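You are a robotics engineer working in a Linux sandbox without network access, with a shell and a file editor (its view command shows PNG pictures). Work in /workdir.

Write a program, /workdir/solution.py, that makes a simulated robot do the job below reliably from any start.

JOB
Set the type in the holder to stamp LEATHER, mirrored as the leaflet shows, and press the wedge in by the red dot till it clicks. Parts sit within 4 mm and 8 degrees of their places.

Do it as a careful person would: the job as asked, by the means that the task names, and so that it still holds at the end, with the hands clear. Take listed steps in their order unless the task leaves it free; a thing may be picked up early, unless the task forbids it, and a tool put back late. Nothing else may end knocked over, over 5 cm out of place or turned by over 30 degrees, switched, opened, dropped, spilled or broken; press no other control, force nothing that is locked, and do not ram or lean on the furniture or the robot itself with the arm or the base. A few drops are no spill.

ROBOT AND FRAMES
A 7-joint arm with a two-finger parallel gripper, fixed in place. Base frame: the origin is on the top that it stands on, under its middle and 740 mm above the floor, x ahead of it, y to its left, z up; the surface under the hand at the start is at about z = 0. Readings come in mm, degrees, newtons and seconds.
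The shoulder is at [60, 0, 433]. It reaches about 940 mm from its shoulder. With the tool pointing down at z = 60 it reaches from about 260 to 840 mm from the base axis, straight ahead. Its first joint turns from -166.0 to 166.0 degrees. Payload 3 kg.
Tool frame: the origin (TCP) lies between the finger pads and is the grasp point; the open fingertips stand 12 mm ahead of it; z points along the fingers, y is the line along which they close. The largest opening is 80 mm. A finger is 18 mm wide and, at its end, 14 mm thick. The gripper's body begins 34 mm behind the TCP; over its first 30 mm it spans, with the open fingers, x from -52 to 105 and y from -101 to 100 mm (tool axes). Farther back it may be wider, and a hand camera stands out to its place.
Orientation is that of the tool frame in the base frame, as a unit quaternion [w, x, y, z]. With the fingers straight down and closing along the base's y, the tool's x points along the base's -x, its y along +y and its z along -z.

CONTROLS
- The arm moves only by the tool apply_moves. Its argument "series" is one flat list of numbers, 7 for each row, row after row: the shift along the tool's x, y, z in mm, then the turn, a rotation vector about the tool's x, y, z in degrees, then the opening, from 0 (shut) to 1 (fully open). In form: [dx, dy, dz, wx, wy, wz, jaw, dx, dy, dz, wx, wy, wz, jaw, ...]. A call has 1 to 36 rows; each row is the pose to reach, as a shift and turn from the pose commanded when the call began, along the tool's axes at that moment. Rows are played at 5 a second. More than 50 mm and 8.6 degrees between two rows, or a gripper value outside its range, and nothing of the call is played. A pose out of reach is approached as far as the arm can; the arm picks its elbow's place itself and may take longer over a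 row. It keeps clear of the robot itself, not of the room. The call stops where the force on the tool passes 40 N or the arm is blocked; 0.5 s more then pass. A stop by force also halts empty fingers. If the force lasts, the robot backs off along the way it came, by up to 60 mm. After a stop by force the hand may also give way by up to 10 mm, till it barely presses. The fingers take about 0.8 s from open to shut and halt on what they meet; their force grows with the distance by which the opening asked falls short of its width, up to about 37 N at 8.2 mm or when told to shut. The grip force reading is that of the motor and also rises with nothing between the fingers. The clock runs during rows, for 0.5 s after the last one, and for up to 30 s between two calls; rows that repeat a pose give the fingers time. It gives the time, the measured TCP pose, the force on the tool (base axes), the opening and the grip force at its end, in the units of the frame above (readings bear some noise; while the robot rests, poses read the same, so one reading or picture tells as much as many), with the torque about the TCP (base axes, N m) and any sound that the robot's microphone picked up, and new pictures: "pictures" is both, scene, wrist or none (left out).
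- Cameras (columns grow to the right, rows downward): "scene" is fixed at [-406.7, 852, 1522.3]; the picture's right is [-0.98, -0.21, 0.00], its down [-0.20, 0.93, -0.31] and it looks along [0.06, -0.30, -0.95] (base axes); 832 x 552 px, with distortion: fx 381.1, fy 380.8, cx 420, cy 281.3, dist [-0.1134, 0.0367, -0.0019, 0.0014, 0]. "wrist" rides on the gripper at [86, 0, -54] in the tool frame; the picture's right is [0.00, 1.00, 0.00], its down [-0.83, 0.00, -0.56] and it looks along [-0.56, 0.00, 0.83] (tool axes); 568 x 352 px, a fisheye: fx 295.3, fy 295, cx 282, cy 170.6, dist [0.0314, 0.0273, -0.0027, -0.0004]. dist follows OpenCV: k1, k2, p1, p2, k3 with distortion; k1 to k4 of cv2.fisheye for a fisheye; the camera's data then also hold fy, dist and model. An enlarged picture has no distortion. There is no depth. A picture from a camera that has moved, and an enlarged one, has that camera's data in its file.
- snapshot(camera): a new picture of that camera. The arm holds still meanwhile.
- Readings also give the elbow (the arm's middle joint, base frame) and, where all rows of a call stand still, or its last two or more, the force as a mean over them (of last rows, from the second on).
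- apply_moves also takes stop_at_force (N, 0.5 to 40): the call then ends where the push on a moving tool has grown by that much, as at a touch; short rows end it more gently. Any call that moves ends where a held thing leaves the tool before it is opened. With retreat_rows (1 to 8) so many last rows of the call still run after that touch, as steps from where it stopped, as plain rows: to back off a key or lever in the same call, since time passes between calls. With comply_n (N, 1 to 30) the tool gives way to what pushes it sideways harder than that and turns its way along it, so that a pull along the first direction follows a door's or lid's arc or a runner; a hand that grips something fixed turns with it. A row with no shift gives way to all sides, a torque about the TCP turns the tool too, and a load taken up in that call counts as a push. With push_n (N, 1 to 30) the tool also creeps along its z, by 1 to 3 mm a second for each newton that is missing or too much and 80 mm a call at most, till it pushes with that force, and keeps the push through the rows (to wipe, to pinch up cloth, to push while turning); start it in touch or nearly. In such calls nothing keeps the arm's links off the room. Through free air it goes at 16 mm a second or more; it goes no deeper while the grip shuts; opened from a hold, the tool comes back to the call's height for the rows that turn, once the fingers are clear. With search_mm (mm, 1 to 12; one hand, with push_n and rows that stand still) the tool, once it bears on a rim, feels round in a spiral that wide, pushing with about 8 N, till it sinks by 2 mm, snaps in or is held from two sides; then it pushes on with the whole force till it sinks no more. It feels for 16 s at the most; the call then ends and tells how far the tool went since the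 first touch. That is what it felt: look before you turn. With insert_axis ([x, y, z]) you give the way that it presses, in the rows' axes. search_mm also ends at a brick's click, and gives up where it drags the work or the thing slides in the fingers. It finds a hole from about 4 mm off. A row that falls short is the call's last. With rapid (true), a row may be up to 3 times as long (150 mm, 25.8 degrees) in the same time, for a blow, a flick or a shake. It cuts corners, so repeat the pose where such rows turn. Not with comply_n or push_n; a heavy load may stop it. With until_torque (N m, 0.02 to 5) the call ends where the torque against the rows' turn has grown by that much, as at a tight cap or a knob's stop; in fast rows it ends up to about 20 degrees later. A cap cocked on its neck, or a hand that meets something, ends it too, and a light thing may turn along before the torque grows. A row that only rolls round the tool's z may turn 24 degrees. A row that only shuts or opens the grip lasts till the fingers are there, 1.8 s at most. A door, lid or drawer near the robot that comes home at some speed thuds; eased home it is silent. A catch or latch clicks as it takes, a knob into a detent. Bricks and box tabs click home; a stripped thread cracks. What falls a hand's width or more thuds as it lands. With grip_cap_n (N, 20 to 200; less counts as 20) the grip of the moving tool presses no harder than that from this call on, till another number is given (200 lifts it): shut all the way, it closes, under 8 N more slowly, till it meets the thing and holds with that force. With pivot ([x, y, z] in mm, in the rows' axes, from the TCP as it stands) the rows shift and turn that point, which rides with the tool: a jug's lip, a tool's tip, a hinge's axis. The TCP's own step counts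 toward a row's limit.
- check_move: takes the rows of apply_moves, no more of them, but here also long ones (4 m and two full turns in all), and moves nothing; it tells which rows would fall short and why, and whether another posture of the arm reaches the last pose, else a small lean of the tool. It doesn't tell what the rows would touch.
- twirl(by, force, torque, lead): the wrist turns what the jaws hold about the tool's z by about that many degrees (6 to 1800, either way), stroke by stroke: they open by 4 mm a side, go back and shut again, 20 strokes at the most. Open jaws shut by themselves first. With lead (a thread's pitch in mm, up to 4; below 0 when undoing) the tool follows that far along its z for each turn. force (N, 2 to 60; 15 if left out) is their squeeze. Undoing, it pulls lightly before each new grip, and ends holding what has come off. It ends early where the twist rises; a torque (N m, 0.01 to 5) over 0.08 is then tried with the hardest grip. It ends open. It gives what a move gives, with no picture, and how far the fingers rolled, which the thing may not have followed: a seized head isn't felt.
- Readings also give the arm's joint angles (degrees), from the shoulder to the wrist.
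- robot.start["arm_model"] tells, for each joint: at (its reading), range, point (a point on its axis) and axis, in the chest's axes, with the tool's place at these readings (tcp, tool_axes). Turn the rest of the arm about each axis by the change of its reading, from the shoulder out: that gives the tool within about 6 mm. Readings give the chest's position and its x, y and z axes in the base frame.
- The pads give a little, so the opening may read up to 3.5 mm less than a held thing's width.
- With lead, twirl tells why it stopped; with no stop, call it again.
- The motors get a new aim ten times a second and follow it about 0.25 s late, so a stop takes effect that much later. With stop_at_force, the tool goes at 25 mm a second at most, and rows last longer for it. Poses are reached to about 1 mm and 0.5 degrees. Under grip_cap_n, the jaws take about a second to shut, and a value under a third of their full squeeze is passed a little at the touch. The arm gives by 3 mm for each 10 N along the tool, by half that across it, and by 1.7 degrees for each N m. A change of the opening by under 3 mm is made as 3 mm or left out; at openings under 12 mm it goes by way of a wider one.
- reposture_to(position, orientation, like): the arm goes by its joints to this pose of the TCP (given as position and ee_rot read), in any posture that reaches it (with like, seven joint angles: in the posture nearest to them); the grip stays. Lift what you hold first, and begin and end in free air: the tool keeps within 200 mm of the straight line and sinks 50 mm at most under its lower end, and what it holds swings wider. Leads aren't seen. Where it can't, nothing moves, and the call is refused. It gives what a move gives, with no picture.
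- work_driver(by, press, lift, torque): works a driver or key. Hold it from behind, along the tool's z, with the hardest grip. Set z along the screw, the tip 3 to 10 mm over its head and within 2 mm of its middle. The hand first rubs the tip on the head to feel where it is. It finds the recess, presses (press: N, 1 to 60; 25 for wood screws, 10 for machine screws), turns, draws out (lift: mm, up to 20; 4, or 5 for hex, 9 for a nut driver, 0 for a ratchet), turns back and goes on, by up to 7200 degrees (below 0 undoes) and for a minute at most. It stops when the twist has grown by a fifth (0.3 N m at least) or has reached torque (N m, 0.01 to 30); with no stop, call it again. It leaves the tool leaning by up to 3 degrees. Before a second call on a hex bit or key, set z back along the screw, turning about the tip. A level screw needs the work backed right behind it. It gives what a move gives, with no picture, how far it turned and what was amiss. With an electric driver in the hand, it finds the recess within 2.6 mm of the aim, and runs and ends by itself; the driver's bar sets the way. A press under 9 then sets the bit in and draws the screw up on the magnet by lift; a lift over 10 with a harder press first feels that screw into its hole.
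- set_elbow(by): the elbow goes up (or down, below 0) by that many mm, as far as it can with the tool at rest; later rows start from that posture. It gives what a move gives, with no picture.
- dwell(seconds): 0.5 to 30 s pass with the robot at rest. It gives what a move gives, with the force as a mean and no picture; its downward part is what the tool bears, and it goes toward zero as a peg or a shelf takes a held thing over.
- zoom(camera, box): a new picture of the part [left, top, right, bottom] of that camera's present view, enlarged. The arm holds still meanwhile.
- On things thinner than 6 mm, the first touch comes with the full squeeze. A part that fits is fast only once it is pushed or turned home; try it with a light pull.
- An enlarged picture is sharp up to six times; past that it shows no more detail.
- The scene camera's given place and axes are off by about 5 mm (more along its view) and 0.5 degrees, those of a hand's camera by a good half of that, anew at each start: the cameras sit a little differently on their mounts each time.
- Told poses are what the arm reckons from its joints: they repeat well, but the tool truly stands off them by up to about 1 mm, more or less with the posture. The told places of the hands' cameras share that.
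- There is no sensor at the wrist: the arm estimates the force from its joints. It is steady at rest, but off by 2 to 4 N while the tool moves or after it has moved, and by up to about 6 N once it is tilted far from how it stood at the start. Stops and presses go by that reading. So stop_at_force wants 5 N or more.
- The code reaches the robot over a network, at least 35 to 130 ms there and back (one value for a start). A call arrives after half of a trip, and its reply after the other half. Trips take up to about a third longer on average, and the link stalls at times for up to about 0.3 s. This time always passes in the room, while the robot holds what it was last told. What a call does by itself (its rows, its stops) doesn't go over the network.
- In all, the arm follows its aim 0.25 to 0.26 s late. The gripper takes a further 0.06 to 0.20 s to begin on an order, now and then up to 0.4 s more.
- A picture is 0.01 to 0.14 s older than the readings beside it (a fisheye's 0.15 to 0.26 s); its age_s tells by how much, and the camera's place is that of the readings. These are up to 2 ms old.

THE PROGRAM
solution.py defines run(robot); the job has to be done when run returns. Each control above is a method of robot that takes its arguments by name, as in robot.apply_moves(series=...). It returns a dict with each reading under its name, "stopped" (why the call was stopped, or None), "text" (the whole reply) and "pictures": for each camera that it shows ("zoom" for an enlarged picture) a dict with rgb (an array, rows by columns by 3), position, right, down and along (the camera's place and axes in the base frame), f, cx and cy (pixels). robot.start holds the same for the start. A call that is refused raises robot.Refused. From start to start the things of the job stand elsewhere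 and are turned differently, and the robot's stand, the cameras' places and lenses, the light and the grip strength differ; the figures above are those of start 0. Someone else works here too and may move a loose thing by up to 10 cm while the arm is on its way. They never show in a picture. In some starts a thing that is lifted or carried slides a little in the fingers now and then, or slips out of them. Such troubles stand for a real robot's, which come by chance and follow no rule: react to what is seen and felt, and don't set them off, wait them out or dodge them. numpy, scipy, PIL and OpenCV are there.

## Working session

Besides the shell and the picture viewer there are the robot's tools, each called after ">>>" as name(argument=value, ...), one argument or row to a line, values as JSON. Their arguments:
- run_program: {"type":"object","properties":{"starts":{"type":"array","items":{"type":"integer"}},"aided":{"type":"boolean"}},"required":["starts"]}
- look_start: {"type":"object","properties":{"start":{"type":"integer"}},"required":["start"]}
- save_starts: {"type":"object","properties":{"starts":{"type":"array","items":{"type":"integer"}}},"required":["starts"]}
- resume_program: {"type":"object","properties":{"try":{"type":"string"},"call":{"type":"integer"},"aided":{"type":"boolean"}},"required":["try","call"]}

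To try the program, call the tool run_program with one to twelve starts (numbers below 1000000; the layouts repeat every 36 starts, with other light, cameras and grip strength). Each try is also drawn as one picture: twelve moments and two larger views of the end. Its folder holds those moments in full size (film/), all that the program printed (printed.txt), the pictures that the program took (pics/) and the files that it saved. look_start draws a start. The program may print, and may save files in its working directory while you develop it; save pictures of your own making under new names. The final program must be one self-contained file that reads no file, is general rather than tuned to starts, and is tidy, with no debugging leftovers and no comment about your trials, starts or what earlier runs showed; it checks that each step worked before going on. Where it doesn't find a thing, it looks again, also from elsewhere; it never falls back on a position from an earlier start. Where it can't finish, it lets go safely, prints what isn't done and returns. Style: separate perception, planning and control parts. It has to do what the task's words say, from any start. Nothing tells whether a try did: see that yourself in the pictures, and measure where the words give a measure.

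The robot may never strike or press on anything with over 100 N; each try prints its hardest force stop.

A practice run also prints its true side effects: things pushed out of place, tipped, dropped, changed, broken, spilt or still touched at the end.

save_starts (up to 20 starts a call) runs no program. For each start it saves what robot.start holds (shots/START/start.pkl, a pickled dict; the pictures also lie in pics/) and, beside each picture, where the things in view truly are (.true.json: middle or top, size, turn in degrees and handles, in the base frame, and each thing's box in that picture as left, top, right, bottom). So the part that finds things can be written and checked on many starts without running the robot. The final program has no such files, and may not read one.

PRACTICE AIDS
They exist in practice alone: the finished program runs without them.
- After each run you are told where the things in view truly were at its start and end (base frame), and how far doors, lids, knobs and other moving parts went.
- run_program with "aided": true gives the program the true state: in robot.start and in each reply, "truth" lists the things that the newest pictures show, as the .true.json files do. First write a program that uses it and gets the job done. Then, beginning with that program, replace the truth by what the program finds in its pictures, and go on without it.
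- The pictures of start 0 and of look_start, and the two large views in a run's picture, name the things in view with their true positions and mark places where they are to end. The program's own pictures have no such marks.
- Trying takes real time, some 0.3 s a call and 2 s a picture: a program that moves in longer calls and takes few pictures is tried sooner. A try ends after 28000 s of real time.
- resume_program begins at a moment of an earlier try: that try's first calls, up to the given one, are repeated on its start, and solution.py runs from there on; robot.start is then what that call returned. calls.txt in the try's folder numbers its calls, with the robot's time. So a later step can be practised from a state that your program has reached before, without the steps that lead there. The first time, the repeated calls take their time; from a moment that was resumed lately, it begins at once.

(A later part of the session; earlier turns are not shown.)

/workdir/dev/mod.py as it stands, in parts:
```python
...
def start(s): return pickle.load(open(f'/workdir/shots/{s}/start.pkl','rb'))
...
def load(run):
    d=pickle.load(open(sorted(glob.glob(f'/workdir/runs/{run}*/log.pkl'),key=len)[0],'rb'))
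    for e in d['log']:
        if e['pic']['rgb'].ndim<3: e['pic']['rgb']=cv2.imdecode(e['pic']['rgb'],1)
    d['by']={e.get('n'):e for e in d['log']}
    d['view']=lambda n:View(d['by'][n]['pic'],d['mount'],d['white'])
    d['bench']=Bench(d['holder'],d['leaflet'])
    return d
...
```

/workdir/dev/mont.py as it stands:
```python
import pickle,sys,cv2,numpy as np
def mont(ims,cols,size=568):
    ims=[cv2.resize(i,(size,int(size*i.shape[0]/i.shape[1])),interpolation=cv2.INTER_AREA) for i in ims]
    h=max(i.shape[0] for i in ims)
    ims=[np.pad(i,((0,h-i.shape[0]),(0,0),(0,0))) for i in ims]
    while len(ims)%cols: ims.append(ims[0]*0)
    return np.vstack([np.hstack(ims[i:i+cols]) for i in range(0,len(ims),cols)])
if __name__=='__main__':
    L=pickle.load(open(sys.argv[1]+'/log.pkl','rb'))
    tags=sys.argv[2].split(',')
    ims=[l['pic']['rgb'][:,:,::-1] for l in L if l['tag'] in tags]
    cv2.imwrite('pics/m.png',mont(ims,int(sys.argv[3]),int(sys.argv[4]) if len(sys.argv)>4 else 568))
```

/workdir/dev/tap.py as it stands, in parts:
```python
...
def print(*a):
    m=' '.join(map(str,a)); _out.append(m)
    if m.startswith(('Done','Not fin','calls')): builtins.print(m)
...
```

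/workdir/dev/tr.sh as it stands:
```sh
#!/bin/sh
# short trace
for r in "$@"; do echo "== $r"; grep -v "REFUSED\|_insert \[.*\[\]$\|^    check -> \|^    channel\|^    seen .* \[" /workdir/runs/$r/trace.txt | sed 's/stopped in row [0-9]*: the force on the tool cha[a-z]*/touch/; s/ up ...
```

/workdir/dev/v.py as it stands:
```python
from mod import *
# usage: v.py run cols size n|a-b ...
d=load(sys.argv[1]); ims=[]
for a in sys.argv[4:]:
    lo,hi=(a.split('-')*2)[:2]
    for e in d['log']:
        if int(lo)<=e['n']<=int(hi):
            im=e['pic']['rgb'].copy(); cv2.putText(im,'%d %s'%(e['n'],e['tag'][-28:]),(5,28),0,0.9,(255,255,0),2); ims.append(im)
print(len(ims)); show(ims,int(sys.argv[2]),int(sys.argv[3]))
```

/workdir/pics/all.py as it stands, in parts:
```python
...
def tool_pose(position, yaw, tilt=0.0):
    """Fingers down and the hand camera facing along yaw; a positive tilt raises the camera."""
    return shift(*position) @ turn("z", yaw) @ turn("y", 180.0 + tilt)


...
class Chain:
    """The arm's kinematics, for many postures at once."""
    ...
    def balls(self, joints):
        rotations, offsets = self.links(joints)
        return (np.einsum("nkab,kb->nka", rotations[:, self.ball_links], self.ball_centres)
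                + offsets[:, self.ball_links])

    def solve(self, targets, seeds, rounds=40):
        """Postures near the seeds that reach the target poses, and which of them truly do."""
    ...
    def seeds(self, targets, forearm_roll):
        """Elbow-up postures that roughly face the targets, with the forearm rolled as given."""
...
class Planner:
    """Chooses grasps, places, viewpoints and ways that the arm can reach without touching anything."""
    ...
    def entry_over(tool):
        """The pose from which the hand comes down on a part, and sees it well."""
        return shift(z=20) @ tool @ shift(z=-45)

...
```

```bash
cd /workdir; dev/tr.sh 026_start4 026_start5 | tail -n +9 | grep -v "look_over\|calibrate" | tail -22;  W=170 dev/tr.sh 026_start39 | grep -v "look_over\|calibrate\|scan ->" | sed "s/{'name.*'centre'//; s/'size.*'yaw/yaw/" | head -120
```

```text
#45 t=57 carry L[283 301 12] yaw38 LINE tilt -0->-0 cost 1.3 to [524.9 244.9 46.5]
DROP L [ -0.9 -11.8 -20.6] [ 4.1 10.1 -12.4]
Trying again: dropped for practice.
 scan -> +L[524 232 44] yaw14
 read_line -> [] of 0
Not finished: the L cannot be reached. Left to do: set the L, set the E, set the A, set the T, set the H, set the E, set the R, set the wedge, press the wedge home.
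calls 66 pics 32 t 82.6 cpu 13 setbacks 1 slips 0 refusals 0
== 026_start5
 scan -> +T[271 130 12] yaw153 +R[232 274 12] yaw-140 +E[282 300 12] yaw151 +E[640 157 12] yaw6 +F[225 224 12] yaw-3 +L[166 383 12] yaw22
 scan -> +wedge[761 329 10]? +K[724 225 12] yaw-6 +H[719 317 12] yaw153 +P[654 295 12] yaw6
 scan -> +A[832 257 12] yaw-25
#40 t=51 carry L[166 383 12] yaw22 LINE tilt -0->-0 cost 1.5 to [525. 245.6 46.5]
DROP L [ 15.9 -7.6 -20.1] [ 1.5 16. 21.8]
Trying again: dropped for practice.
 scan -> +L[538 238 44] yaw-45
 read_line -> [] of 0
Not finished: the L cannot be reached. Left to do: set the L, set the E, set the A, set the T, set the H, set the E, set the R, set the wedge, press the wedge home.
calls 63 pics 27 t 77.8 cpu 11 setbacks 1 slips 0 refusals 0
== 026_start39
#43 t=57 carry L[184 419 12] yaw-44 LINE tilt -0->-0 cost 1.9 to [524.5 245.1 46.5]
DROP L [18.9 11.2 -9.4] [-0.6 12.3 21.9]
Trying again: dropped for practice.
 read_line -> [] of 0
#66 t=88 examine unrea[645 247 10]?
 examine -> +L[647 247 6] up[-1 0 0] yaw86 -unrea TRUE : [648.0, 248.0, 6.0], yaw': -165.0, 'tilt': 90, 'fo
#77 t=105 carry L[647 247 6] up[-1 0 0] yaw86 table tilt -28->55 cost 6.8 to [648.5 132.6 22. ]
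 #90 t=126 _set_down [ 201.8 -136.2 67.4] F [ 0.2 1.8 -0.1] w 0.0 stopped in row 1: the held thing left the to []
Trying again: the part slipped out of the fingers.
 #91 t=127 rise [ 218.1 -151.4 84. ] F [-0.7 0.4 0.2] w 0.0 ['out of reach, approached as far as the arm can: row 2 (row 2: the arm ']
#95 t=132 examine unrea[682 102 10]?
 examine -> +L[683 103 6] up[1 0 0] yaw-41 -unrea TRUE : [684.0, 102.0, 6.0], yaw': 130.0, 'tilt': 90, 'foo
#103 t=140 carry L[683 103 6] up[1 0 0] yaw-41 table tilt -35->55 cost 5.4 to [622.3 137.2 20. ]
 #116 t=162 _set_down [ 147.6 -107.8 19.4] F [ 1.2 2.2 -0.7] w 17.3 touch []
#119 t=166 carry L[624 125 12] yaw100 LINE tilt -0->-0 cost 2.2 to [524.5 245.1 46.5]
#141 t=196 carry E[336 284 12] yaw73 LINE tilt -0->-0 cost 1.6 to [512. 245.1 46.5]
#162 t=223 carry A[611 300 12] yaw-70 LINE tilt -0->-0 cost 1.7 to [498.5 245.1 46.5]
DROP A [-15.5 -7.2 -18.8] [ 1.3 -1.3 -19.3]
Trying again: dropped for practice.
 read_line -> [0, 1] of 2
#184 t=252 examine unrea[484 245 34]?
 examine -> +A[483 244 41] up[ 0 -1 0] yaw93 lean35 -unrea TRUE : [484.0, 246.0, 37.0], yaw': 0.0, 'tilt': 
#195 t=271 carry A[483 244 41] up[ 0 -1 0] yaw93 lean35 table tilt -0->-0 cost 12.6 to [609.5 125.1 18. ]
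 #207 t=295 _set_down [ 135.4 -119.6 25.8] F [-0.7 1.4 0.7] w 23.4 touch []
 read_line -> [0, 1] of 2
#214 t=302 examine unrea[609 125 10]?
 examine -> +A[608 126 9] up[ 0 -1 0] yaw80 -unrea TRUE : [609.0, 126.0, 9.0], yaw': -10.0, 'tilt': 90, 'fo
#225 t=319 carry A[608 126 9] up[ 0 -1 0] yaw80 table tilt 49->-35 cost 5.4 to [619.4 123.4 20.4]
 #239 t=346 _set_down [ 145.2 -121.6 20.2] F [1.1 1.4 0.7] w 16.0 touch []
#241 t=349 carry A[610 125 12] yaw80 lean6 LINE tilt -0->-0 cost 2.0 to [498.5 245.1 46.5]
#262 t=378 carry T[386 330 12] yaw135 table tilt -0->-0 cost 6.8 to [609.5 125.1 16.1]
 #276 t=400 _set_down [ 134.3 -120.2 16.3] F [0.4 1.1 0.1] w 14.1 touch []
#278 t=403 examine wedge[409 249 24]?
 examine -> TRUE : [500.0, 245.0, 36.0], yaw': 0.0, 'tilt': 0, 'foot_top_z': [24.0, 47.0]}
#281 t=408 carry T[609 125 12] yaw-0 LINE tilt -0->-0 cost 1.2 to [482. 245.1 46.5]
#302 t=435 carry H[815 135 12] yaw-26 LINE tilt -0->-0 cost 1.8 to [467.5 245.1 46.5]
DROP H [ 9.3 -8.9 -6.5] [ 1.1 -6.9 8.3]
Trying again: dropped for practice.
 read_line -> [0, 1, 2, 3] of 4
#324 t=464 examine unrea[430 215 24]?
 examine -> +unrea[430 216 22] up[1 0 0] yaw-6 -unrea TRUE : [431.0, 215.0, 22.0], yaw': -117.0, 'tilt': 90
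#344 t=510 carry unrea[430 216 22] up[1 0 0] yaw-6 table tilt -0->-0 cost 12.1 to [608.8 121.2 14.5]
 #355 t=533 _set_down [ 133.7 -123.2 56.7] F [ 0.4 -0.3 0.2] w 0.0 stopped in row 5: the held thing left the to []
Trying again: the part slipped out of the fingers.
 read_line -> [0, 1, 2, 3] of 4
#365 t=542 examine unrea[606 125 10]?
 examine -> +H[607 125 8] up[1 0 0] yaw-9 -unrea TRUE : [608.0, 125.0, 8.0], yaw': -103.0, 'tilt': 90, 'foo
#379 t=569 carry H[607 125 8] up[1 0 0] yaw-9 table tilt 49->-35 cost 5.5 to [603.8 115.3 20.4]
 #393 t=599 _set_down [ 129.8 -129.6 20.7] F [ 1.4 -1.4 0.4] w 17.5 touch []
#395 t=602 carry H[609 124 12] yaw-120 lean6 LINE tilt 6->-0 cost 1.8 to [467.5 245.1 46.5]
#416 t=629 carry E[506 135 12] yaw-161 LINE tilt -0->-0 cost 2.5 to [452. 245.1 46.5]
DROP E [-9. 8.6 -7.8] [ 0.7 8.5 -3.3]
Trying again: dropped for practice.
 read_line -> [0, 1, 2, 3, 4] of 5
#438 t=656 examine unrea[431 251 34]?
 examine -> +unrea~[430 243 32] up[1 0 0] yaw180 -unrea TRUE : [432.0, 243.0, 36.0], yaw': 91.0, 'tilt': 57
#458 t=706 carry unrea~[430 243 32] up[1 0 0] yaw180 table tilt -0->-0 cost 3.7 to [309.4 395.1 22. ]
 #471 t=733 _set_down [-165.1 150.6 21.4] F [ 0.2 -0.2 1.3] w 24.5 touch []
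 read_line -> [0, 1, 2, 3, 4] of 5
#477 t=740 examine unrea[309 395 8]?
 examine -> +E[311 392 7] up[1 0 0] yaw-79 -unrea TRUE : [312.0, 391.0, 7.0], yaw': -80.0, 'tilt': 90, 'foo
#486 t=749 carry E[311 392 7] up[1 0 0] yaw-79 table tilt -0->-0 cost 12.8 to [309.4 395.1 14.5]
 #498 t=772 _set_down [-164.9 150.3 14.3] F [ 1.1 1.9 -0.6] w 22.8 touch []
#500 t=775 examine unrea[309 395 7]?
 examine -> +E[309 396 7] up[1 0 0] yaw-89 -unrea TRUE : [310.0, 396.0, 7.0], yaw': -90.0, 'tilt': 90, 'foo
#509 t=785 carry E[309 396 7] up[1 0 0] yaw-89 table tilt -0->-0 cost 12.7 to [309.4 395.1 14.5]
 #519 t=803 _pick [-165.4 150.9 71.2] F [ 0.4 1. -0.1] w 0.0 stopped in row 5: the held thing left the to []
Trying again: the part slipped out of the fingers.
#524 t=807 examine unrea[301 403 10]?
 examine -> +E[301 404 7] up[1 0 0] yaw-83 -unrea TRUE : [302.0, 403.0, 7.0], yaw': 96.0, 'tilt': 90, 'foot
#533 t=816 carry E[301 404 7] up[1 0 0] yaw-83 table tilt -0->-0 cost 12.7 to [309.4 395.1 14.5]
 #546 t=840 _set_down [-164.6 150.5 14.5] F [ 0.7 -0.3 0.1] w 22.8 touch []
#548 t=843 examine unrea[309 395 7]?
 examine -> +E[309 397 7] up[1 0 0] yaw-89 -unrea TRUE : [310.0, 396.0, 7.0], yaw': -90.0, 'tilt': 90, 'foo
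#557 t=853 carry E[309 397 7] up[1 0 0] yaw-89 table tilt -0->-0 cost 12.7 to [309.4 395.1 14.5]
 #570 t=876 _set_down [-165.1 150.2 14.3] F [ 0.3 -0.4 -0.2] w 23.0 touch []
#572 t=880 examine unrea[309 395 7]?
 examine -> +E[309 396 7] up[1 0 0] yaw-89 -unrea TRUE : [310.0, 396.0, 7.0], yaw': -91.0, 'tilt': 90, 'foo
#581 t=889 carry E[309 396 7] up[1 0 0] yaw-89 table tilt -0->-0 cost 12.7 to [309.4 395.1 14.5]
 #594 t=914 _set_down [-165. 150.2 14.4] F [0.6 0.9 0.8] w 22.8 touch []
#596 t=917 examine unrea[309 395 7]?
 examine -> +E[309 396 7] up[1 0 0] yaw-89 -unrea TRUE : [310.0, 396.0, 7.0], yaw': -90.0, 'tilt': 90, 'foo
#605 t=926 carry E[309 396 7] up[1 0 0] yaw-89 table tilt -0->-0 cost 12.7 to [309.4 395.1 14.5]
 #618 t=950 _set_down [-164.8 150.3 14.3] F [-0.4 0. 0.1] w 22.8 touch []
#620 t=953 examine unrea[309 395 7]?
 examine -> +E[309 396 7] up[1 0 0] yaw-89 -unrea TRUE : [310.0, 396.0, 7.0], yaw': -90.0, 'tilt': 90, 'foo
#629 t=962 carry E[309 396 7] up[1 0 0] yaw-89 table tilt -0->-0 cost 12.7 to [309.4 395.1 14.5]
 #642 t=986 _set_down [-164.7 150.3 14.8] F [0.2 0.8 1.2] w 23.0 touch []
#644 t=989 examine unrea[309 395 7]?
 examine -> +E[309 397 7] up[1 0 0] yaw-89 -unrea TRUE : [310.0, 396.0, 7.0], yaw': -91.0, 'tilt': 90, 'foo
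#653 t=999 carry E[309 397 7] up[1 0 0] yaw-89 table tilt -0->-0 cost 12.7 to [309.4 395.1 14.5]
 #666 t=1023 _set_down [-164.9 150.1 14.1] F [1.7 0.2 0.9] w 22.8 touch []
#668 t=1027 examine unrea[309 395 7]?
 examine -> +E[309 397 7] up[1 0 0] yaw-89 -unrea TRUE : [310.0, 396.0, 7.0], yaw': -90.0, 'tilt': 90, 'foo
#677 t=1036 carry E[309 397 7] up[1 0 0] yaw-89 table tilt -0->-0 cost 12.7 to [309.4 395.1 14.5]
 #689 t=1057 _set_down [-165.2 150.1 52.9] F [0.1 1.3 0.5] w 0.0 stopped in row 6: the held thing left the to []
Trying again: the part slipped out of the fingers.
#694 t=1062 examine unrea[319 395 10]?
 examine -> +E[319 396 7] up[1 0 0] yaw-89 -unrea TRUE : [320.0, 396.0, 7.0], yaw': -170.0, 'tilt': 90, 'fo
#703 t=1071 carry E[319 396 7] up[1 0 0] yaw-89 table tilt -0->-0 cost 12.7 to [309.4 395.1 14.5]
 #716 t=1096 _set_down [-165. 150. 14.4] F [ 1. -0.2 0.7] w 22.8 touch []
#718 t=1099 examine unrea[309 395 7]?
 examine -> +E[309 396 7] up[1 0 0] yaw-88 -unrea TRUE : [311.0, 395.0, 7.0], yaw': -90.0, 'tilt': 90, 'foo
#728 t=1110 carry E[309 396 7] up[1 0 0] yaw-88 table tilt -0->-0 cost 12.7 to [309.4 395.1 14.5]
 #741 t=1134 _set_down [-164.7 150.1 14.4] F [-0.5 0.9 0.2] w 22.8 touch []
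#743 t=1137 examine unrea[309 395 7]?
 examine -> +E[309 396 7] up[1 0 0] yaw-89 -unrea TRUE : [310.0, 396.0, 7.0], yaw': -90.0, 'tilt': 90, 'foo
#752 t=1148 carry E[309 396 7] up[1 0 0] yaw-89 table tilt -0->-0 cost 12.7 to [309.4 395.1 14.5]
 #765 t=1172 _set_down [-164.9 150.3 14.1] F [1.6 0.3 0.4] w 22.8 touch []
#767 t=1175 examine unrea[309 395 7]?
 examine -> +E[309 396 7] up[1 0 0] yaw-89 -unrea TRUE : [310.0, 396.0, 7.0], yaw': -90.0, 'tilt': 90, 'foo
#776 t=1185 carry E[309 396 7] up[1 0 0] yaw-89 table tilt -0->-0 cost 12.7 to [309.4 395.1 14.5]
 #789 t=1209 _set_down [-164.6 150.1 14.6] F [1.3 1.3 0.4] w 22.8 touch []
#791 t=1212 examine unrea[309 395 7]?
 examine -> +E[310 397 7] up[1 0 0] yaw-89 -unrea TRUE : [311.0, 396.0, 7.0], yaw': -90.0, 'tilt': 90, 'foo
#800 t=1222 carry E[310 397 7] up[1 0 0] yaw-89 table tilt -0->-0 cost 12.7 to [309.4 395.1 14.5]
 #813 t=1247 _set_down [-164.6 150. 14.3] F [ 1.9 -0.3 0.2] w 22.8 touch []
#815 t=1250 examine unrea[309 395 7]?
 examine -> +E[310 396 7] up[1 0 0] yaw-89 -unrea TRUE : [311.0, 395.0, 7.0], yaw': -91.0, 'tilt': 90, 'foo
```

```bash
cd /workdir; W=190 dev/tr.sh 026_start61 | grep -v "look_over\|calibrate\|scan ->" | sed "s/{'name.*'centre'//; s/'size.*'yaw/yaw/; s/, 'foo.*//" | head -190
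```

```text
== 026_start61
#47 t=67 carry L[447 171 12] yaw37 table tilt -0->-0 cost 11.3 to [409.3 180. 16.1]
 #60 t=90 _set_down [-254.9 164.9 16. ] F [1.7 1.4 0.7] w 12.0 touch []
#62 t=93 carry L[409 180 11] yaw60 LINE tilt -0->-0 cost 7.2 to [ 247.3 -125. 49.5]
 #73 t=108 _swing [-231.8 130. 120.5] F [-0.2 -0.1 -2.2] w 0.0 the held thing left the tool; the commanded ['heard: thud']
Trying again: the part slipped out of the fingers.
#77 t=112 carry L[373 157 12] yaw59 LINE tilt -0->-0 cost 7.3 to [ 247.3 -125. 49.5]
DROP L [ -3.3 13.7 -13.9] [ -0.4 -3.3 -10.8]
Trying again: dropped for practice.
 read_line -> [] of 0
#103 t=143 examine unrea[ 306 -137 10]?
 examine -> +unrea[ 306 -135 12] up[ 0 0 -1] yaw-14 -unrea TRUE : [306.0, -135.0, 12.0], yaw': -102.0, 'tilt': 180
#111 t=154 carry unrea[ 306 -135 12] up[ 0 0 -1] yaw-14 table tilt -0->0 cost 11.1 to [ 319.3 -360. 16.1]
 #123 t=178 _set_down [285.2 75.6 16. ] F [-0. 0.6 -0.5] w 12.0 touch []
#125 t=181 examine unrea[ 319 -360 11]?
 examine -> +unrea[ 319 -360 12] up[ 0 0 -1] yaw116 -unrea TRUE : [319.0, -361.0, 12.0], yaw': -160.0, 'tilt': 180
#133 t=188 carry unrea[ 319 -360 12] up[ 0 0 -1] yaw116 table tilt -28->55 cost 7.4 to [399.3 184.2 22. ]
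 #144 t=209 _swing [-10.3 118.6 314.6] F [-0.9 -0.5 0.1] w 0.0 the held thing left the tool; the commanded ['heard: thud']
Trying again: the part slipped out of the fingers.
 read_line -> [] of 0
#152 t=218 examine unrea[381 -18 10]?
 examine -> +L[383 -18 9] up[ 0 -1 0] yaw-85 -unrea TRUE : [383.0, -18.0, 9.0], yaw': -174.0, 'tilt': 90
#161 t=230 carry L[383 -18 9] up[ 0 -1 0] yaw-85 table tilt -0->-0 cost 12.0 to [394.3 180. 14.2]
 #175 t=255 _set_down [-255.1 150.3 14.2] F [-1.7 -1.1 -0.8] w 22.8 touch []
#177 t=258 examine unrea[394 180 9]?
 examine -> +unrea[394 180 9] up[0 1 0] yaw40 -unrea TRUE : [394.0, 180.0, 9.0], yaw': -50.0, 'tilt': 90
#185 t=267 carry unrea[394 180 9] up[0 1 0] yaw40 table tilt 49->-35 cost 5.3 to [403. 185. 20.4]
 #199 t=294 _set_down [-260.2 159.2 19.8] F [-1.2 -0.6 1.7] w 11.7 touch []
#201 t=297 examine unrea[395 180 12]?
 examine -> +L[396 181 12] yaw120 -L TRUE : [395.0, 180.0, 12.0], yaw': 120.0, 'tilt': 0
#209 t=308 carry L[396 181 12] yaw120 LINE tilt -0->-0 cost 7.2 to [ 247.3 -125. 49.5]
#233 t=339 carry E[ 139 -174 12] yaw-153 table tilt -20->-20 cost 16.4 to [ 318.1 -359.3 19.6]
Trying again: the way to the E is no longer free.
#238 t=346 carry E[ 139 -172 12] yaw-153 table tilt -20->-20 cost 16.5 to [ 321. -361. 17.]
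 #249 t=364 _set_down [286.3 77.2 17.5] F [-0.7 -1.6 1.8] w 13.2 touch []
#251 t=367 carry E[ 319 -360 11] yaw-120 LINE tilt -0->-0 cost 8.3 to [ 249.1 -112.5 50.8]
DROP E [ 1.7 -10.7 -8. ] [ 5.4 -1.4 -17.7]
Trying again: dropped for practice.
 read_line -> [0] of 1
#273 t=396 examine unrea[243 -99 34]?
 examine -> +unrea~[244 -99 32] up[1 0 0] yaw88 -unrea TRUE : [244.0, -99.0, 35.0], yaw': 173.0, 'tilt': 90
#301 t=462 carry unrea~[244 -99 32] up[1 0 0] yaw88 table tilt -0->-0 cost 8.7 to [ 319.3 -360. 25.1]
 #310 t=480 grip [24. 3.4 51.2] F [1.1 0.1 1.8] w 0.0 stopped in row 2: the force on the tool pass []
Trying again: the unread type was not gripped as planned.
 read_line -> [0] of 1
#318 t=489 examine unrea[244 -99 34]?
 examine -> +E[245 -98 31] up[-1 0 0] yaw-91 -unrea TRUE : [245.0, -99.0, 31.0], yaw': 90.0, 'tilt': 90
#338 t=542 carry E[245 -98 31] up[-1 0 0] yaw-91 table tilt -0->-0 cost 20.1 to [394.3 180. 22. ]
 #349 t=564 _pick [23.1 0.9 93.6] F [-0.6 1.3 0.3] w 0.0 stopped in row 4: the held thing left the to []
Trying again: the part slipped out of the fingers.
 read_line -> [0] of 1
#359 t=576 examine unrea[244 -97 34]?
 examine -> +E[245 -96 31] up[-1 0 0] yaw-90 -unrea TRUE : [245.0, -97.0, 31.0], yaw': 107.0, 'tilt': 90
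#379 t=621 carry E[245 -96 31] up[-1 0 0] yaw-90 table tilt -0->-0 cost 20.1 to [394.3 180. 22. ]
 #395 t=661 _set_down [-255.3 150. 21.9] F [ 0.4 0.4 -1. ] w 26.1 touch []
 read_line -> [0] of 1
#402 t=668 carry E[283 77 12] yaw-20 LINE tilt -0->-0 cost 9.5 to [ 248.2 -112.5 50.2]
#426 t=704 carry A[ 211 -387 12] yaw10 LINE tilt -0->-0 cost 8.5 to [248.2 -99. 50.2]
DROP A [ 7.8 -4.1 -8. ] [ 1. -4.5 -12.3]
Trying again: dropped for practice.
 read_line -> [0, 1] of 2
#451 t=732 examine unrea[243 -85 34]?
 examine -> +unrea~[243 -84 32] up[1 0 0] yaw-97 -unrea TRUE : [243.0, -84.0, 36.0], yaw': -3.0, 'tilt': 90
#476 t=792 carry unrea~[243 -84 32] up[1 0 0] yaw-97 table tilt -0->-0 cost 8.7 to [ 319.3 -360. 25.7]
 #493 t=824 _set_down [285.4 75. 27.4] F [-1.5 -1.9 2.3] w 17.7 touch []
 read_line -> [0, 1] of 2
#501 t=832 examine unrea[391 177 10]?
 examine -> +E[394 180 7] up[-1 0 0] yaw-10 -unrea TRUE : [395.0, 180.0, 7.0], yaw': 169.0, 'tilt': 90
#519 t=868 examine unrea[ 320 -360 10]?
 examine -> +A[ 321 -360 8] up[1 0 0] yaw-89 -unrea TRUE : [322.0, -361.0, 8.0], yaw': -85.0, 'tilt': 90
#538 t=905 carry A[ 321 -360 8] up[1 0 0] yaw-89 table tilt -28->55 cost 9.0 to [ 253.4 -393.3 22. ]
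 #550 t=930 _set_down [318.2 9.2 22.2] F [-2.2 0.3 3.2] w 17.1 touch []
#553 t=933 carry A[ 245 -390 12] yaw-20 lean7 LINE tilt -7->-0 cost 8.7 to [248.2 -99. 50.2]
 seen A None
Trying again: the A has shifted in the fingers.
#568 t=952 unload 
 #573 t=960 _set_down [283.7 75.7 31.5] F [-2. 0.3 0.6] w 17.1 touch []
#575 t=963 carry A[ 319 -360 11] yaw-120 LINE tilt -0->-0 cost 8.4 to [249.1 -99. 50.8]
#596 t=993 carry T[330 -4 12] yaw11 LINE tilt -0->-0 cost 9.8 to [248.2 -82.5 50.2]
DROP T [-18.8 8.7 -4.8] [-1.6 0. 14. ]
Trying again: dropped for practice.
 read_line -> [0, 1, 2] of 3
#618 t=1022 examine unrea[246 -62 34]?
 #630 t=1029 _swing [ 66.4 76.6 180.2] F [-0.7 -0.2 0.3] w 30.3 stopped in row 1: the arm was blocked (arm n []
Trying again: stopped in row 1: the arm was blocked (arm near the robot's body); the commanded pose is now the measured one.
 read_line -> [0, 1, 2] of 3
#652 t=1048 examine unrea[246 -59 34]?
 examine -> +unrea[245 -62 36] up[ 0 0 -1] yaw-6 -unrea TRUE : [244.0, -61.0, 37.0], yaw': -90.0, 'tilt': 57
#665 t=1076 carry unrea[245 -62 36] up[ 0 0 -1] yaw-6 table tilt -0->-0 cost 14.5 to [ 319.3 -360. 21.7]
Trying again: the unread type does not lie as it did.
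 read_line -> [0, 1, 2] of 3
#686 t=1106 examine unrea[245 -60 34]?
 examine -> +unrea[245 -62 36] up[ 0 0 -1] yaw-5 -unrea TRUE : [244.0, -61.0, 37.0], yaw': -90.0, 'tilt': 57
#700 t=1134 carry unrea[245 -62 36] up[ 0 0 -1] yaw-5 table tilt -0->-0 cost 15.9 to [ 319.3 -360. 25.5]
Trying again: the unread type does not lie as it did.
 read_line -> [0, 1, 2] of 3
#724 t=1163 examine unrea[245 -59 34]?
 examine -> +unrea[246 -62 36] up[ 0 0 -1] yaw-7 -unrea TRUE : [244.0, -61.0, 37.0], yaw': -90.0, 'tilt': 57
#737 t=1192 carry unrea[246 -62 36] up[ 0 0 -1] yaw-7 table tilt -0->-0 cost 15.9 to [ 319.3 -360. 25.5]
Trying again: the unread type does not lie as it did.
 read_line -> [0, 1, 2] of 3
#759 t=1219 examine unrea[246 -59 34]?
 examine -> +unrea[244 -62 36] up[ 0 0 -1] yaw-6 -unrea TRUE : [244.0, -61.0, 37.0], yaw': -90.0, 'tilt': 57
#770 t=1241 carry unrea[244 -62 36] up[ 0 0 -1] yaw-6 table tilt -0->-0 cost 16.9 to [ 319.3 -368. 21.7]
Trying again: the unread type does not lie as it did.
 read_line -> [0, 1, 2] of 3
#790 t=1265 examine unrea[245 -59 34]?
 examine -> +unrea[245 -62 36] up[ 0 0 -1] yaw-7 -unrea TRUE : [244.0, -61.0, 37.0], yaw': -90.0, 'tilt': 57
#803 t=1293 carry unrea[245 -62 36] up[ 0 0 -1] yaw-7 table tilt -20->-20 cost 16.8 to [ 319.3 -364.6 24.1]
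Trying again: the unread type is no longer where it was.
 read_line -> [0, 1, 2] of 3
#822 t=1323 examine unrea[246 -60 34]?
 examine -> +unrea[246 -62 36] up[ 0 0 -1] yaw-1 -unrea TRUE : [244.0, -61.0, 37.0], yaw': -90.0, 'tilt': 57
#835 t=1351 carry unrea[246 -62 36] up[ 0 0 -1] yaw-1 table tilt -0->-0 cost 13.8 to [ 319.3 -360. 21.8]
Trying again: the way to the unread type is no longer free.
 read_line -> [0, 1, 2] of 3
#859 t=1380 examine unrea[241 -23 34]?
 #865 t=1387 _swing [ 0.2 19.7 175.8] F [-0.3 -1.7 0.2] w 26.4 stopped in row 2: the arm was blocked (arm n []
Trying again: stopped in row 2: the arm was blocked (arm near the robot's body); the commanded pose is now the measured one.
 read_line -> [0, 1, 2] of 3
#876 t=1400 carry unrea[246 -62 36] up[ 0 0 -1] yaw-1 table tilt -0->-0 cost 13.8 to [ 319.3 -360. 21.8]
 #886 t=1425 _set_down [285.3 75.3 37.5] F [ 0.7 -0.6 0.2] w 0.0 stopped in row 11: the held thing left the t []
Trying again: the part slipped out of the fingers.
 read_line -> [0, 1, 2] of 3
#896 t=1434 examine unrea[ -18 -115 10]?
 #897 t=1439 _swing [ 249.8 -126.4 189.8] F [-1.9 -0.8 -1.6] w 0.0 the arm was blocked (arm near the robot's bo []
Trying again: the arm was blocked (arm near the robot's body); the commanded pose is now the measured one.
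#905 t=1447 examine unrea[ -18 -115 10]?
 face -> NO VIEW
 #925 t=1463 _swing [ 178.8 -314.6 149.2] F [1.6 1. 0.1] w 0.0 the arm was blocked; the commanded pose is n []
Trying again: the arm was blocked; the commanded pose is now the measured one.
#933 t=1474 examine unrea[ 32 -54 10]?
 face -> NO VIEW
 face -> NO VIEW
 face -> NO VIEW
 face -> NO VIEW
 face -> NO VIEW
 face -> NO VIEW
 examine -> TRUE : [245.0, -100.0, 36.0], yaw': -90.0, 'tilt': 0
#933 t=1474 examine unrea[ 32 -54 10]?
 face -> NO VIEW
 face -> NO VIEW
 face -> NO VIEW
 face -> NO VIEW
 face -> NO VIEW
 face -> NO VIEW
 examine -> TRUE : [245.0, -100.0, 36.0], yaw': -90.0, 'tilt': 0
#933 t=1474 examine unrea[ 32 -54 10]?
 face -> NO VIEW
 face -> NO VIEW
 face -> NO VIEW
 face -> NO VIEW
 face -> NO VIEW
 face -> NO VIEW
 examine -> TRUE : [245.0, -100.0, 36.0], yaw': -90.0, 'tilt': 0
#933 t=1474 examine unrea[ 73 -55 10]?
 face -> NO VIEW
 face -> NO VIEW
 face -> NO VIEW
 face -> NO VIEW
 face -> NO VIEW
 face -> NO VIEW
 examine -> TRUE : [245.0, -100.0, 36.0], yaw': -90.0, 'tilt': 0
#933 t=1474 examine unrea[ 73 -55 10]?
 face -> NO VIEW
 face -> NO VIEW
 face -> NO VIEW
 face -> NO VIEW
 face -> NO VIEW
 face -> NO VIEW
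 examine -> TRUE : [245.0, -100.0, 36.0], yaw': -90.0, 'tilt': 0
#933 t=1474 examine unrea[ 73 -55 10]?
 face -> NO VIEW
 face -> NO VIEW
 face -> NO VIEW
 face -> NO VIEW
 face -> NO VIEW
 face -> NO VIEW
 examine -> TRUE : [245.0, -100.0, 36.0], yaw': -90.0, 'tilt': 0
#933 t=1474 examine unrea[120 -57 10]?
 face -> NO VIEW
 examine -> TRUE : [245.0, -100.0, 36.0], yaw': -90.0, 'tilt': 0
#938 t=1481 examine unrea[ 317 -370 10]?
 examine -> +T[ 319 -371 9] up[0 1 0] yaw-91 -unrea TRUE : [319.0, -371.0, 9.0], yaw': 0.0, 'tilt': 90
#947 t=1492 carry T[ 319 -371 9] up[0 1 0] yaw-91 table tilt -28->55 cost 7.6 to [ 310.4 -361.6 22. ]
 #958 t=1515 _swing [291.9 31.3 68.6] F [-0.1 0.4 -0.8] w 13.8 the arm was blocked (forearm on something ou []
Trying again: the arm was blocked (forearm on something outside); the commanded pose is now the measured one.
Not finished: the arm keeps meeting things that it does not see. Left to do: set the T, set the H, set the E, set the R, set the wedge, press the wedge home.
 #959 t=1518 withdraw [292. 31.2 22.3] F [ 2.5 -1.4 0.9] w 13.8 touch []
calls 961 pics 346 t 1520.9 cpu 263 setbacks 22 slips 4 refusals 18
```

```bash
cd /workdir; grep -n "scan ->.*unrea\[ *-\?[0-9]\{1,3\} *-[0-9]* *10\]" runs/026_start61/trace.txt | tail -5 | cut -c1-200; sed -n '/^#876/,$p' runs/026_start61/trace.txt | grep -v "NO VIEW\|REFUSED" | cut -c1-150 | head -30; python3 dev/v.py 026_start61 4 450 887-932
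```

```text
254:    scan -> +unrea[ 318 -370   10]? -unrea
259:    scan -> +unrea[-166 -645   10]? +unrea[ 317 -369   10]? -unrea
262:    scan -> +unrea[-41 -86  10]? +unrea[-174  -35   10]? +unrea[-106  -55   10]? +unrea[   6 -121   10]? +unrea[  37 -112   10]? +unrea[-137  -42   10]? +unrea[ -69 -156   10]? +unrea[ 73 -55  10]
266:    scan -> +unrea[ 317 -370   10]? -unrea -unrea -unrea -unrea -unrea -unrea -unrea -unrea -unrea -unrea -unrea -unrea -unrea
320:    scan -> +unrea[ 319 -372   10]? -unrea
#876 t=1400 carry unrea[246 -62  36] up[ 0  0 -1] yaw-1 table tilt -0->-0 cost 13.8 to [ 319.3 -360.    21.8]
    check -> unrea[246 -62  36] up[ 0  0 -1] yaw-1 moved [0. 0. 0.]
     #886 t=1425 _set_down [285.3  75.3  37.5] F [ 0.7 -0.6  0.2] w 0.0 stopped in row 11: the held thing left the t []
Trying again: the part slipped out of the fingers.
#887 t=1426 look_over [ 319.6 -360.3   37.5]
    scan -> +unrea[ 318 -371   10]?
    read_line -> [0, 1, 2] of 3
    scan -> +unrea[ 318 -370   10]? -unrea
#896 t=1434 examine unrea[ -18 -115   10]?
     #897 t=1439 _swing [ 249.8 -126.4  189.8] F [-1.9 -0.8 -1.6] w 0.0 the arm was blocked (arm near the robot's bo []
Trying again: the arm was blocked (arm near the robot's body); the commanded pose is now the measured one.
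#900 t=1442 look_over [ 117.9 -324.8  189.8]
    scan -> +unrea[-166 -645   10]? +unrea[ 317 -369   10]? -unrea
#905 t=1447 examine unrea[ -18 -115   10]?
    scan -> +unrea[-41 -86  10]? +unrea[-174  -35   10]? +unrea[-106  -55   10]? +unrea[   6 -121   10]? +unrea[  37 -112   10]? +unrea[-137  -42   10
     #925 t=1463 _swing [ 178.8 -314.6  149.2] F [1.6 1.  0.1] w 0.0 the arm was blocked; the commanded pose is n []
Trying again: the arm was blocked; the commanded pose is now the measured one.
#929 t=1468 look_over [ -70.3 -253.8  149.2]
    scan -> +unrea[ 317 -370   10]? -unrea -unrea -unrea -unrea -unrea -unrea -unrea -unrea -unrea -unrea -unrea -unrea -unrea
#933 t=1474 examine unrea[ 32 -54  10]?
    examine ->  TRUE {'name': 'letter a type', 'centre': [245.0, -100.0, 36.0], 'size': [16.0, 18.0, 23.0], 'yaw': -90.0, 'tilt': 0, 'foot_top_z': [24
#933 t=1474 examine unrea[ 32 -54  10]?
    examine ->  TRUE {'name': 'letter a type', 'centre': [245.0, -100.0, 36.0], 'size': [16.0, 18.0, 23.0], 'yaw': -90.0, 'tilt': 0, 'foot_top_z': [24
#933 t=1474 examine unrea[ 32 -54  10]?
    examine ->  TRUE {'name': 'letter a type', 'centre': [245.0, -100.0, 36.0], 'size': [16.0, 18.0, 23.0], 'yaw': -90.0, 'tilt': 0, 'foot_top_z': [24
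#933 t=1474 examine unrea[ 73 -55  10]?
    examine ->  TRUE {'name': 'letter a type', 'centre': [245.0, -100.0, 36.0], 'size': [16.0, 18.0, 23.0], 'yaw': -90.0, 'tilt': 0, 'foot_top_z': [24
#933 t=1474 examine unrea[ 73 -55  10]?
    examine ->  TRUE {'name': 'letter a type', 'centre': [245.0, -100.0, 36.0], 'size': [16.0, 18.0, 23.0], 'yaw': -90.0, 'tilt': 0, 'foot_top_z': [24
#933 t=1474 examine unrea[ 73 -55  10]?
28
```

View /workdir/pics/m.png

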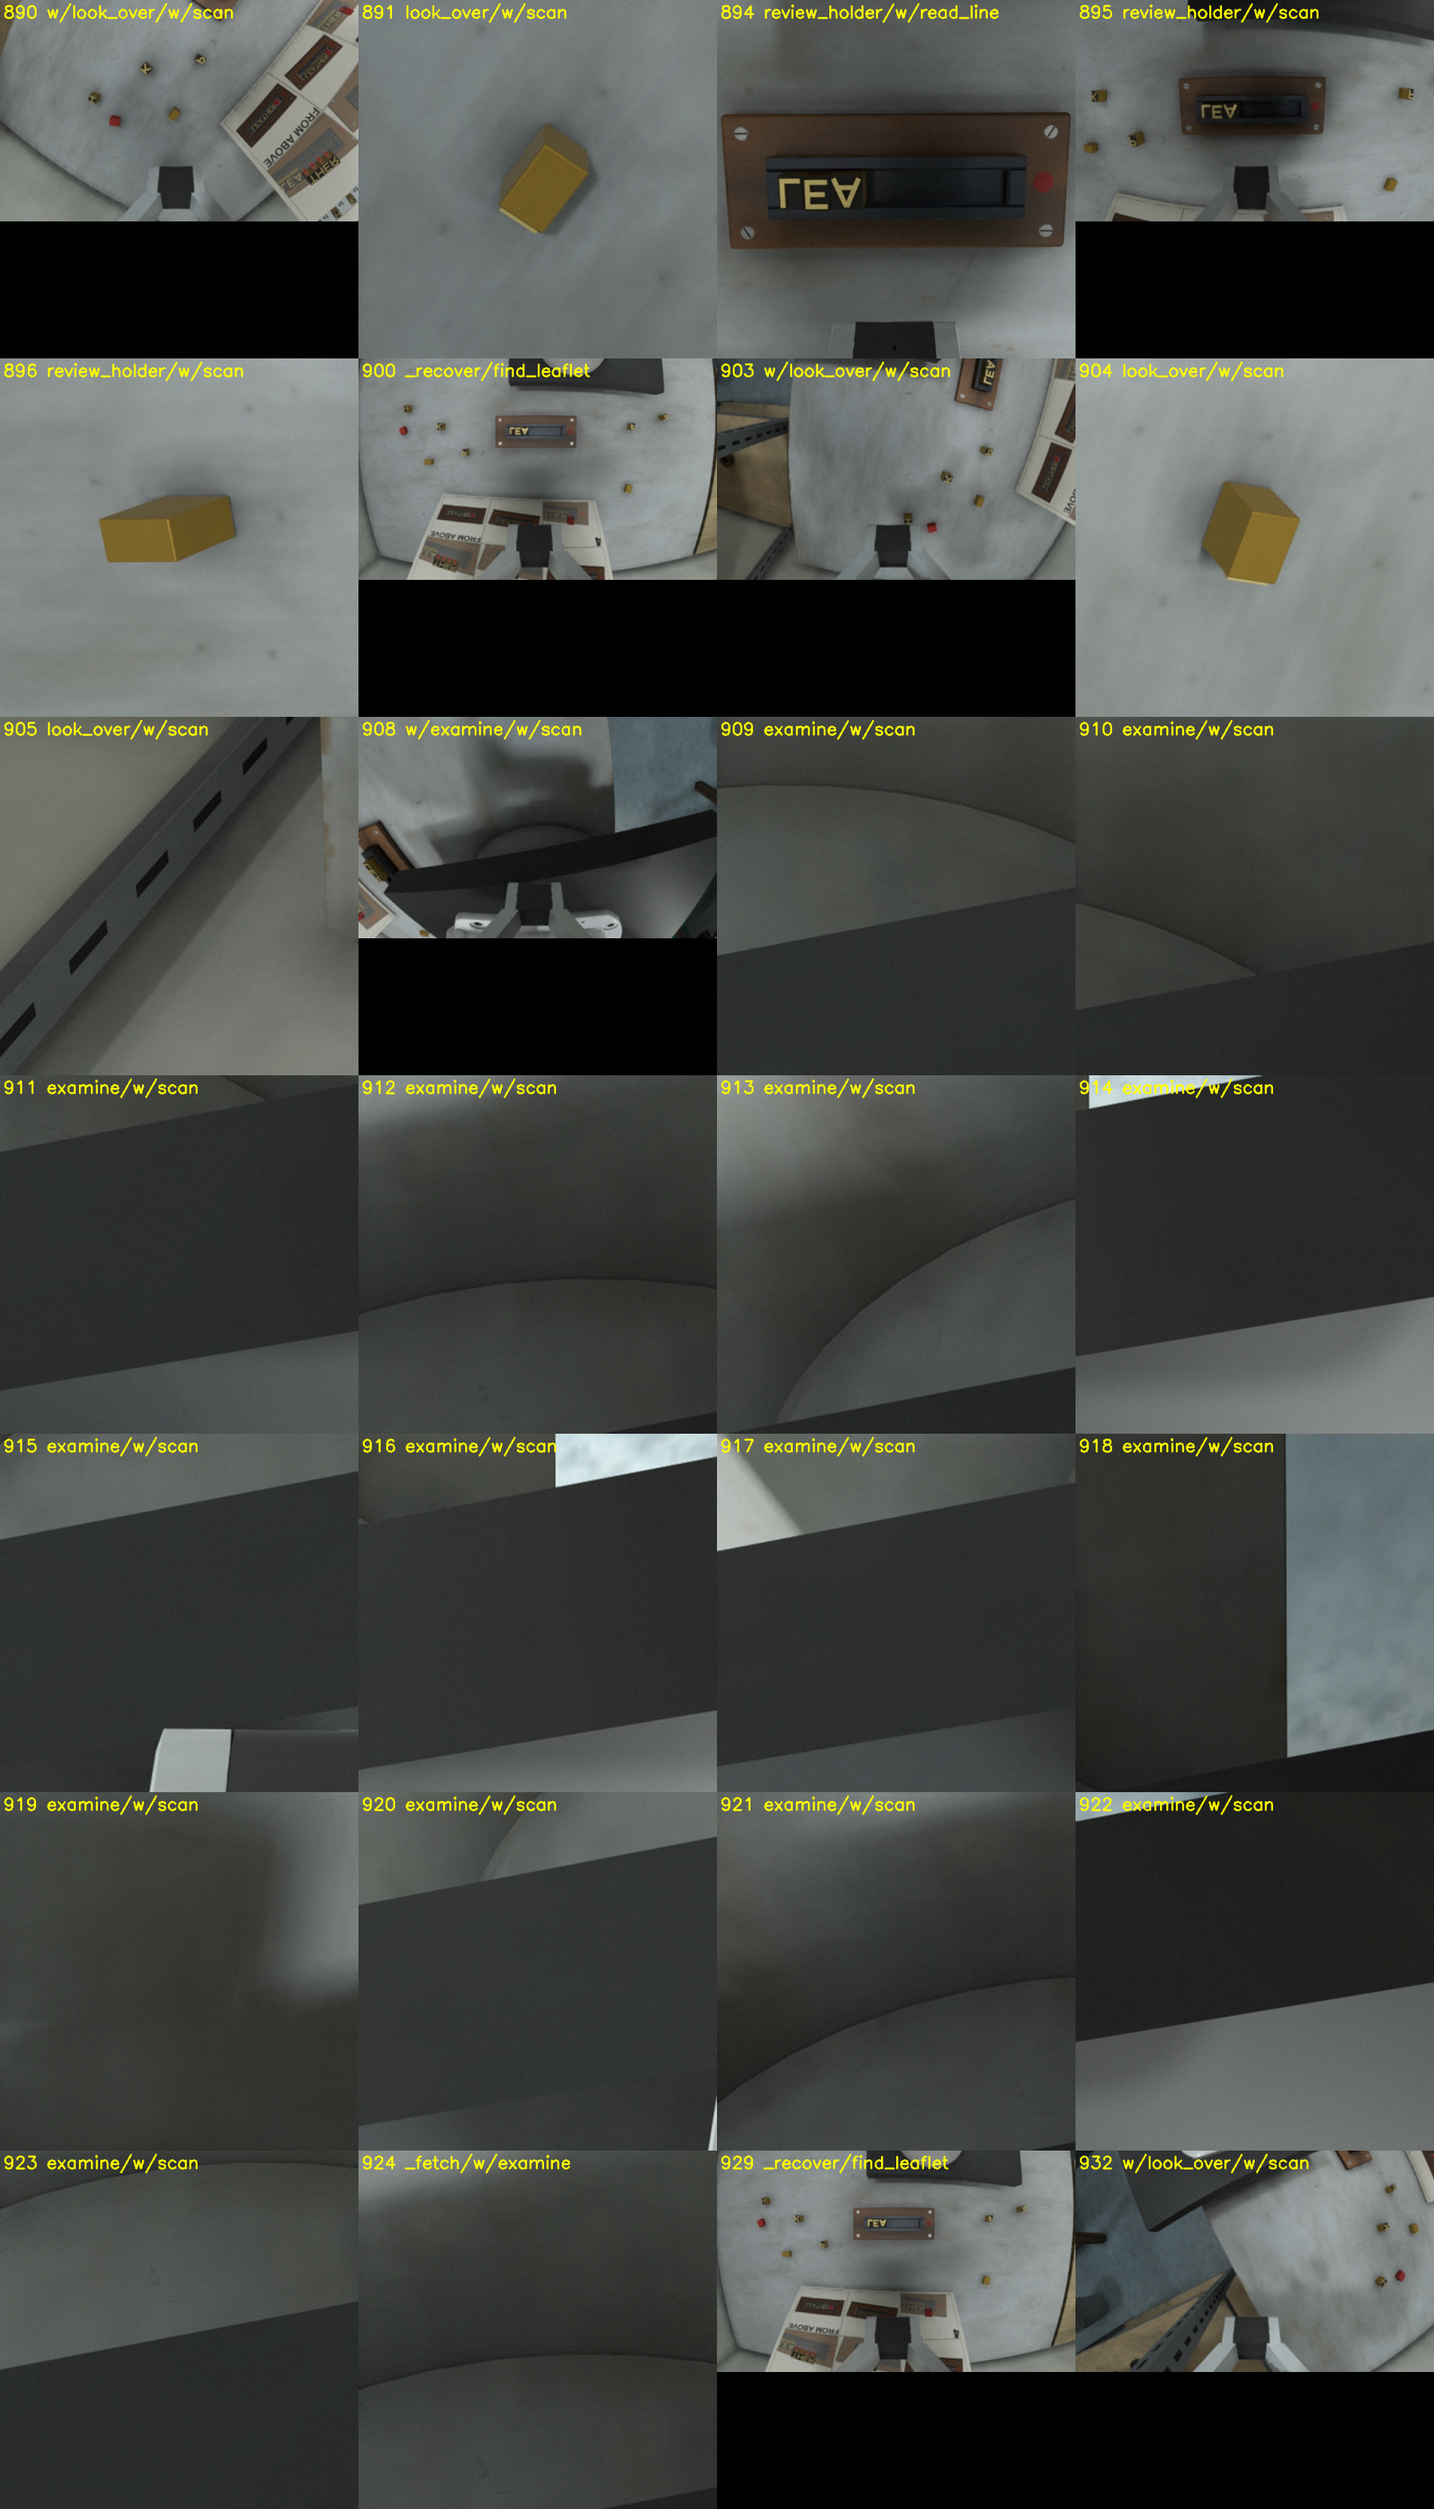

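View /workdir/runs/026_start61/film.png

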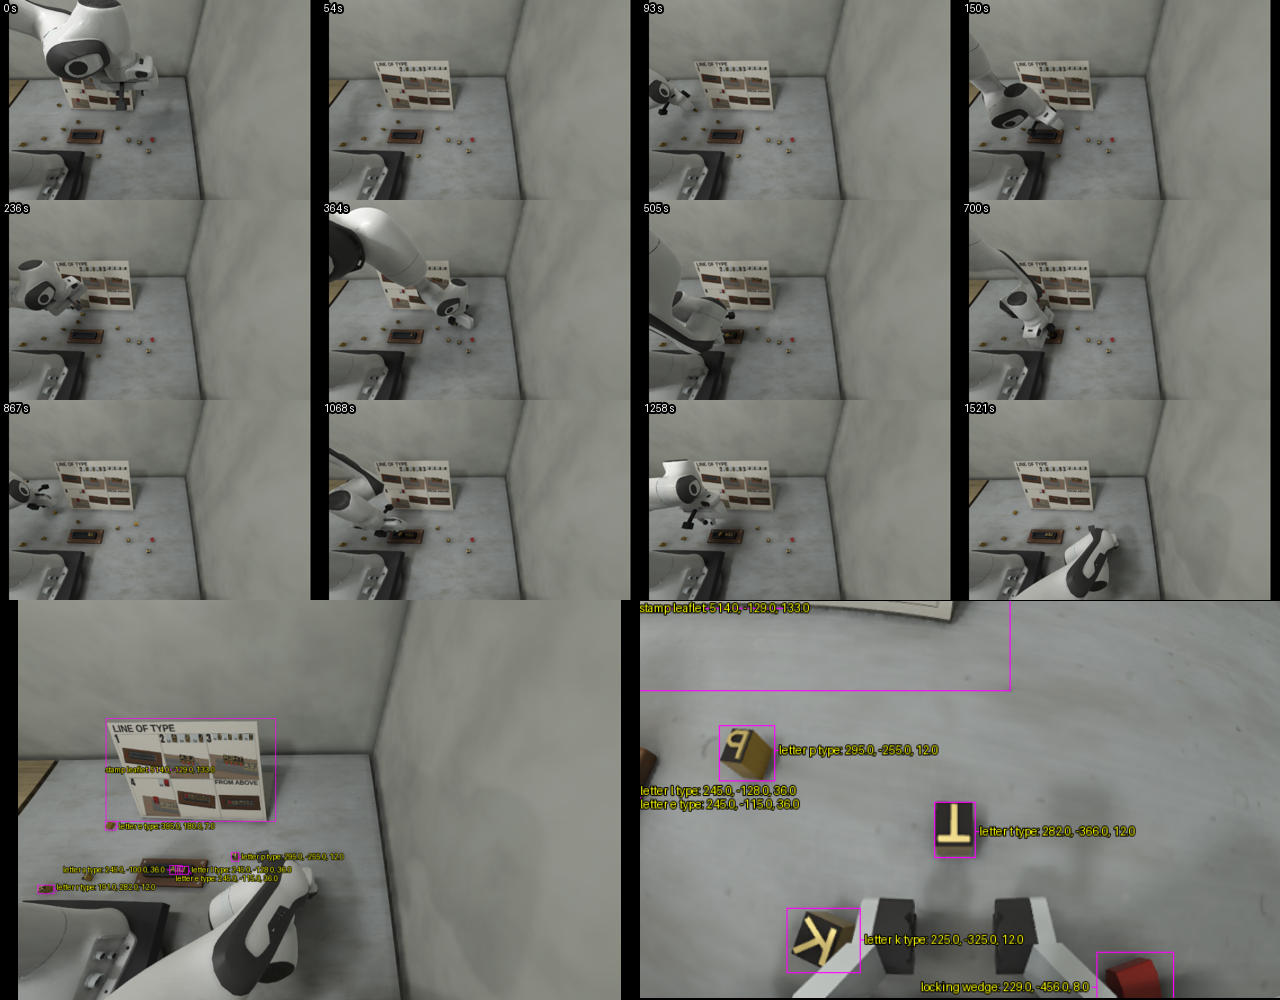

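```bash
cd /workdir; cat > dev/t18.py <<'EOF'
from mod import *
d=load('026_start61'); b=d['bench']; ch=Chain(start(25))
ims=[]
for n in (903,932):
    v=d['view'](n); print(n,v.eye, d['by'][n]['j']); ims.append(cv2.resize(v.rgb,None,fx=1.6,fy=1.6))
for yaw in (0,-10,-20,10):
    T=tool_pose((310.4,-361.6,22),yaw,55); E=Planner.entry_over(T)
    for roll in (0,70,-70):
        q,ok=ch.solve(E[None],ch.seeds(E[None],roll))
        if ok[0]:
            B=ch.balls(q)[0]; print(yaw,E[:3,3],q[0].round(),'minx',(B[:,0]-ch.ball_radii).round(),'minz',(B[:,2]-ch.ball_radii).min().round(),'miny',(B[:,1]-ch.ball_radii).min().round()); break
cv2.imwrite('pics/m.png',np.hstack(ims)[...,::-1])
EOF
python3 dev/t18.py
```

```text
903 [  97.16 -203.02  353.67] [-78.3, -25.7, -1.7, 166.6, -1.1, 54.0, 1.0]
932 [ -57.16 -229.39  373.96] [-117.7, -10.1, 0.5, 151.0, 0.1, 68.9, -0.1]
0 [ 347.26 -361.6    67.81] [-22.  52. -18. 107. -18.  69. -25.] minx [196. 138. 234. 287. 363. 349. 432. 422. 412. 415. 424. 432. 444. 493. 438. 408.] minz 97.0 miny -413.0
-10 [ 346.7  -368.     67.81] [-28.  54. -15. 101. -15.  76. -22.] minx [190. 133. 221. 280. 356. 339. 440. 428. 416. 417. 430. 443. 442. 490. 438. 406.] minz 96.0 miny -454.0
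-20 [ 345.04 -374.21   67.81] [-34.  55. -11.  96. -11.  81. -18.] minx [181. 127. 205. 270. 343. 324. 442. 428. 414. 413. 430. 447. 433. 479. 431. 399.] minz 96.0 miny -494.0
10 [ 346.7  -355.2    67.81] [-16.  51. -22. 112. -22.  63. -28.] minx [200. 141. 245. 292. 367. 357. 418. 411. 404. 407. 410. 414. 441. 490. 432. 405.] minz 96.0 miny -383.0
```

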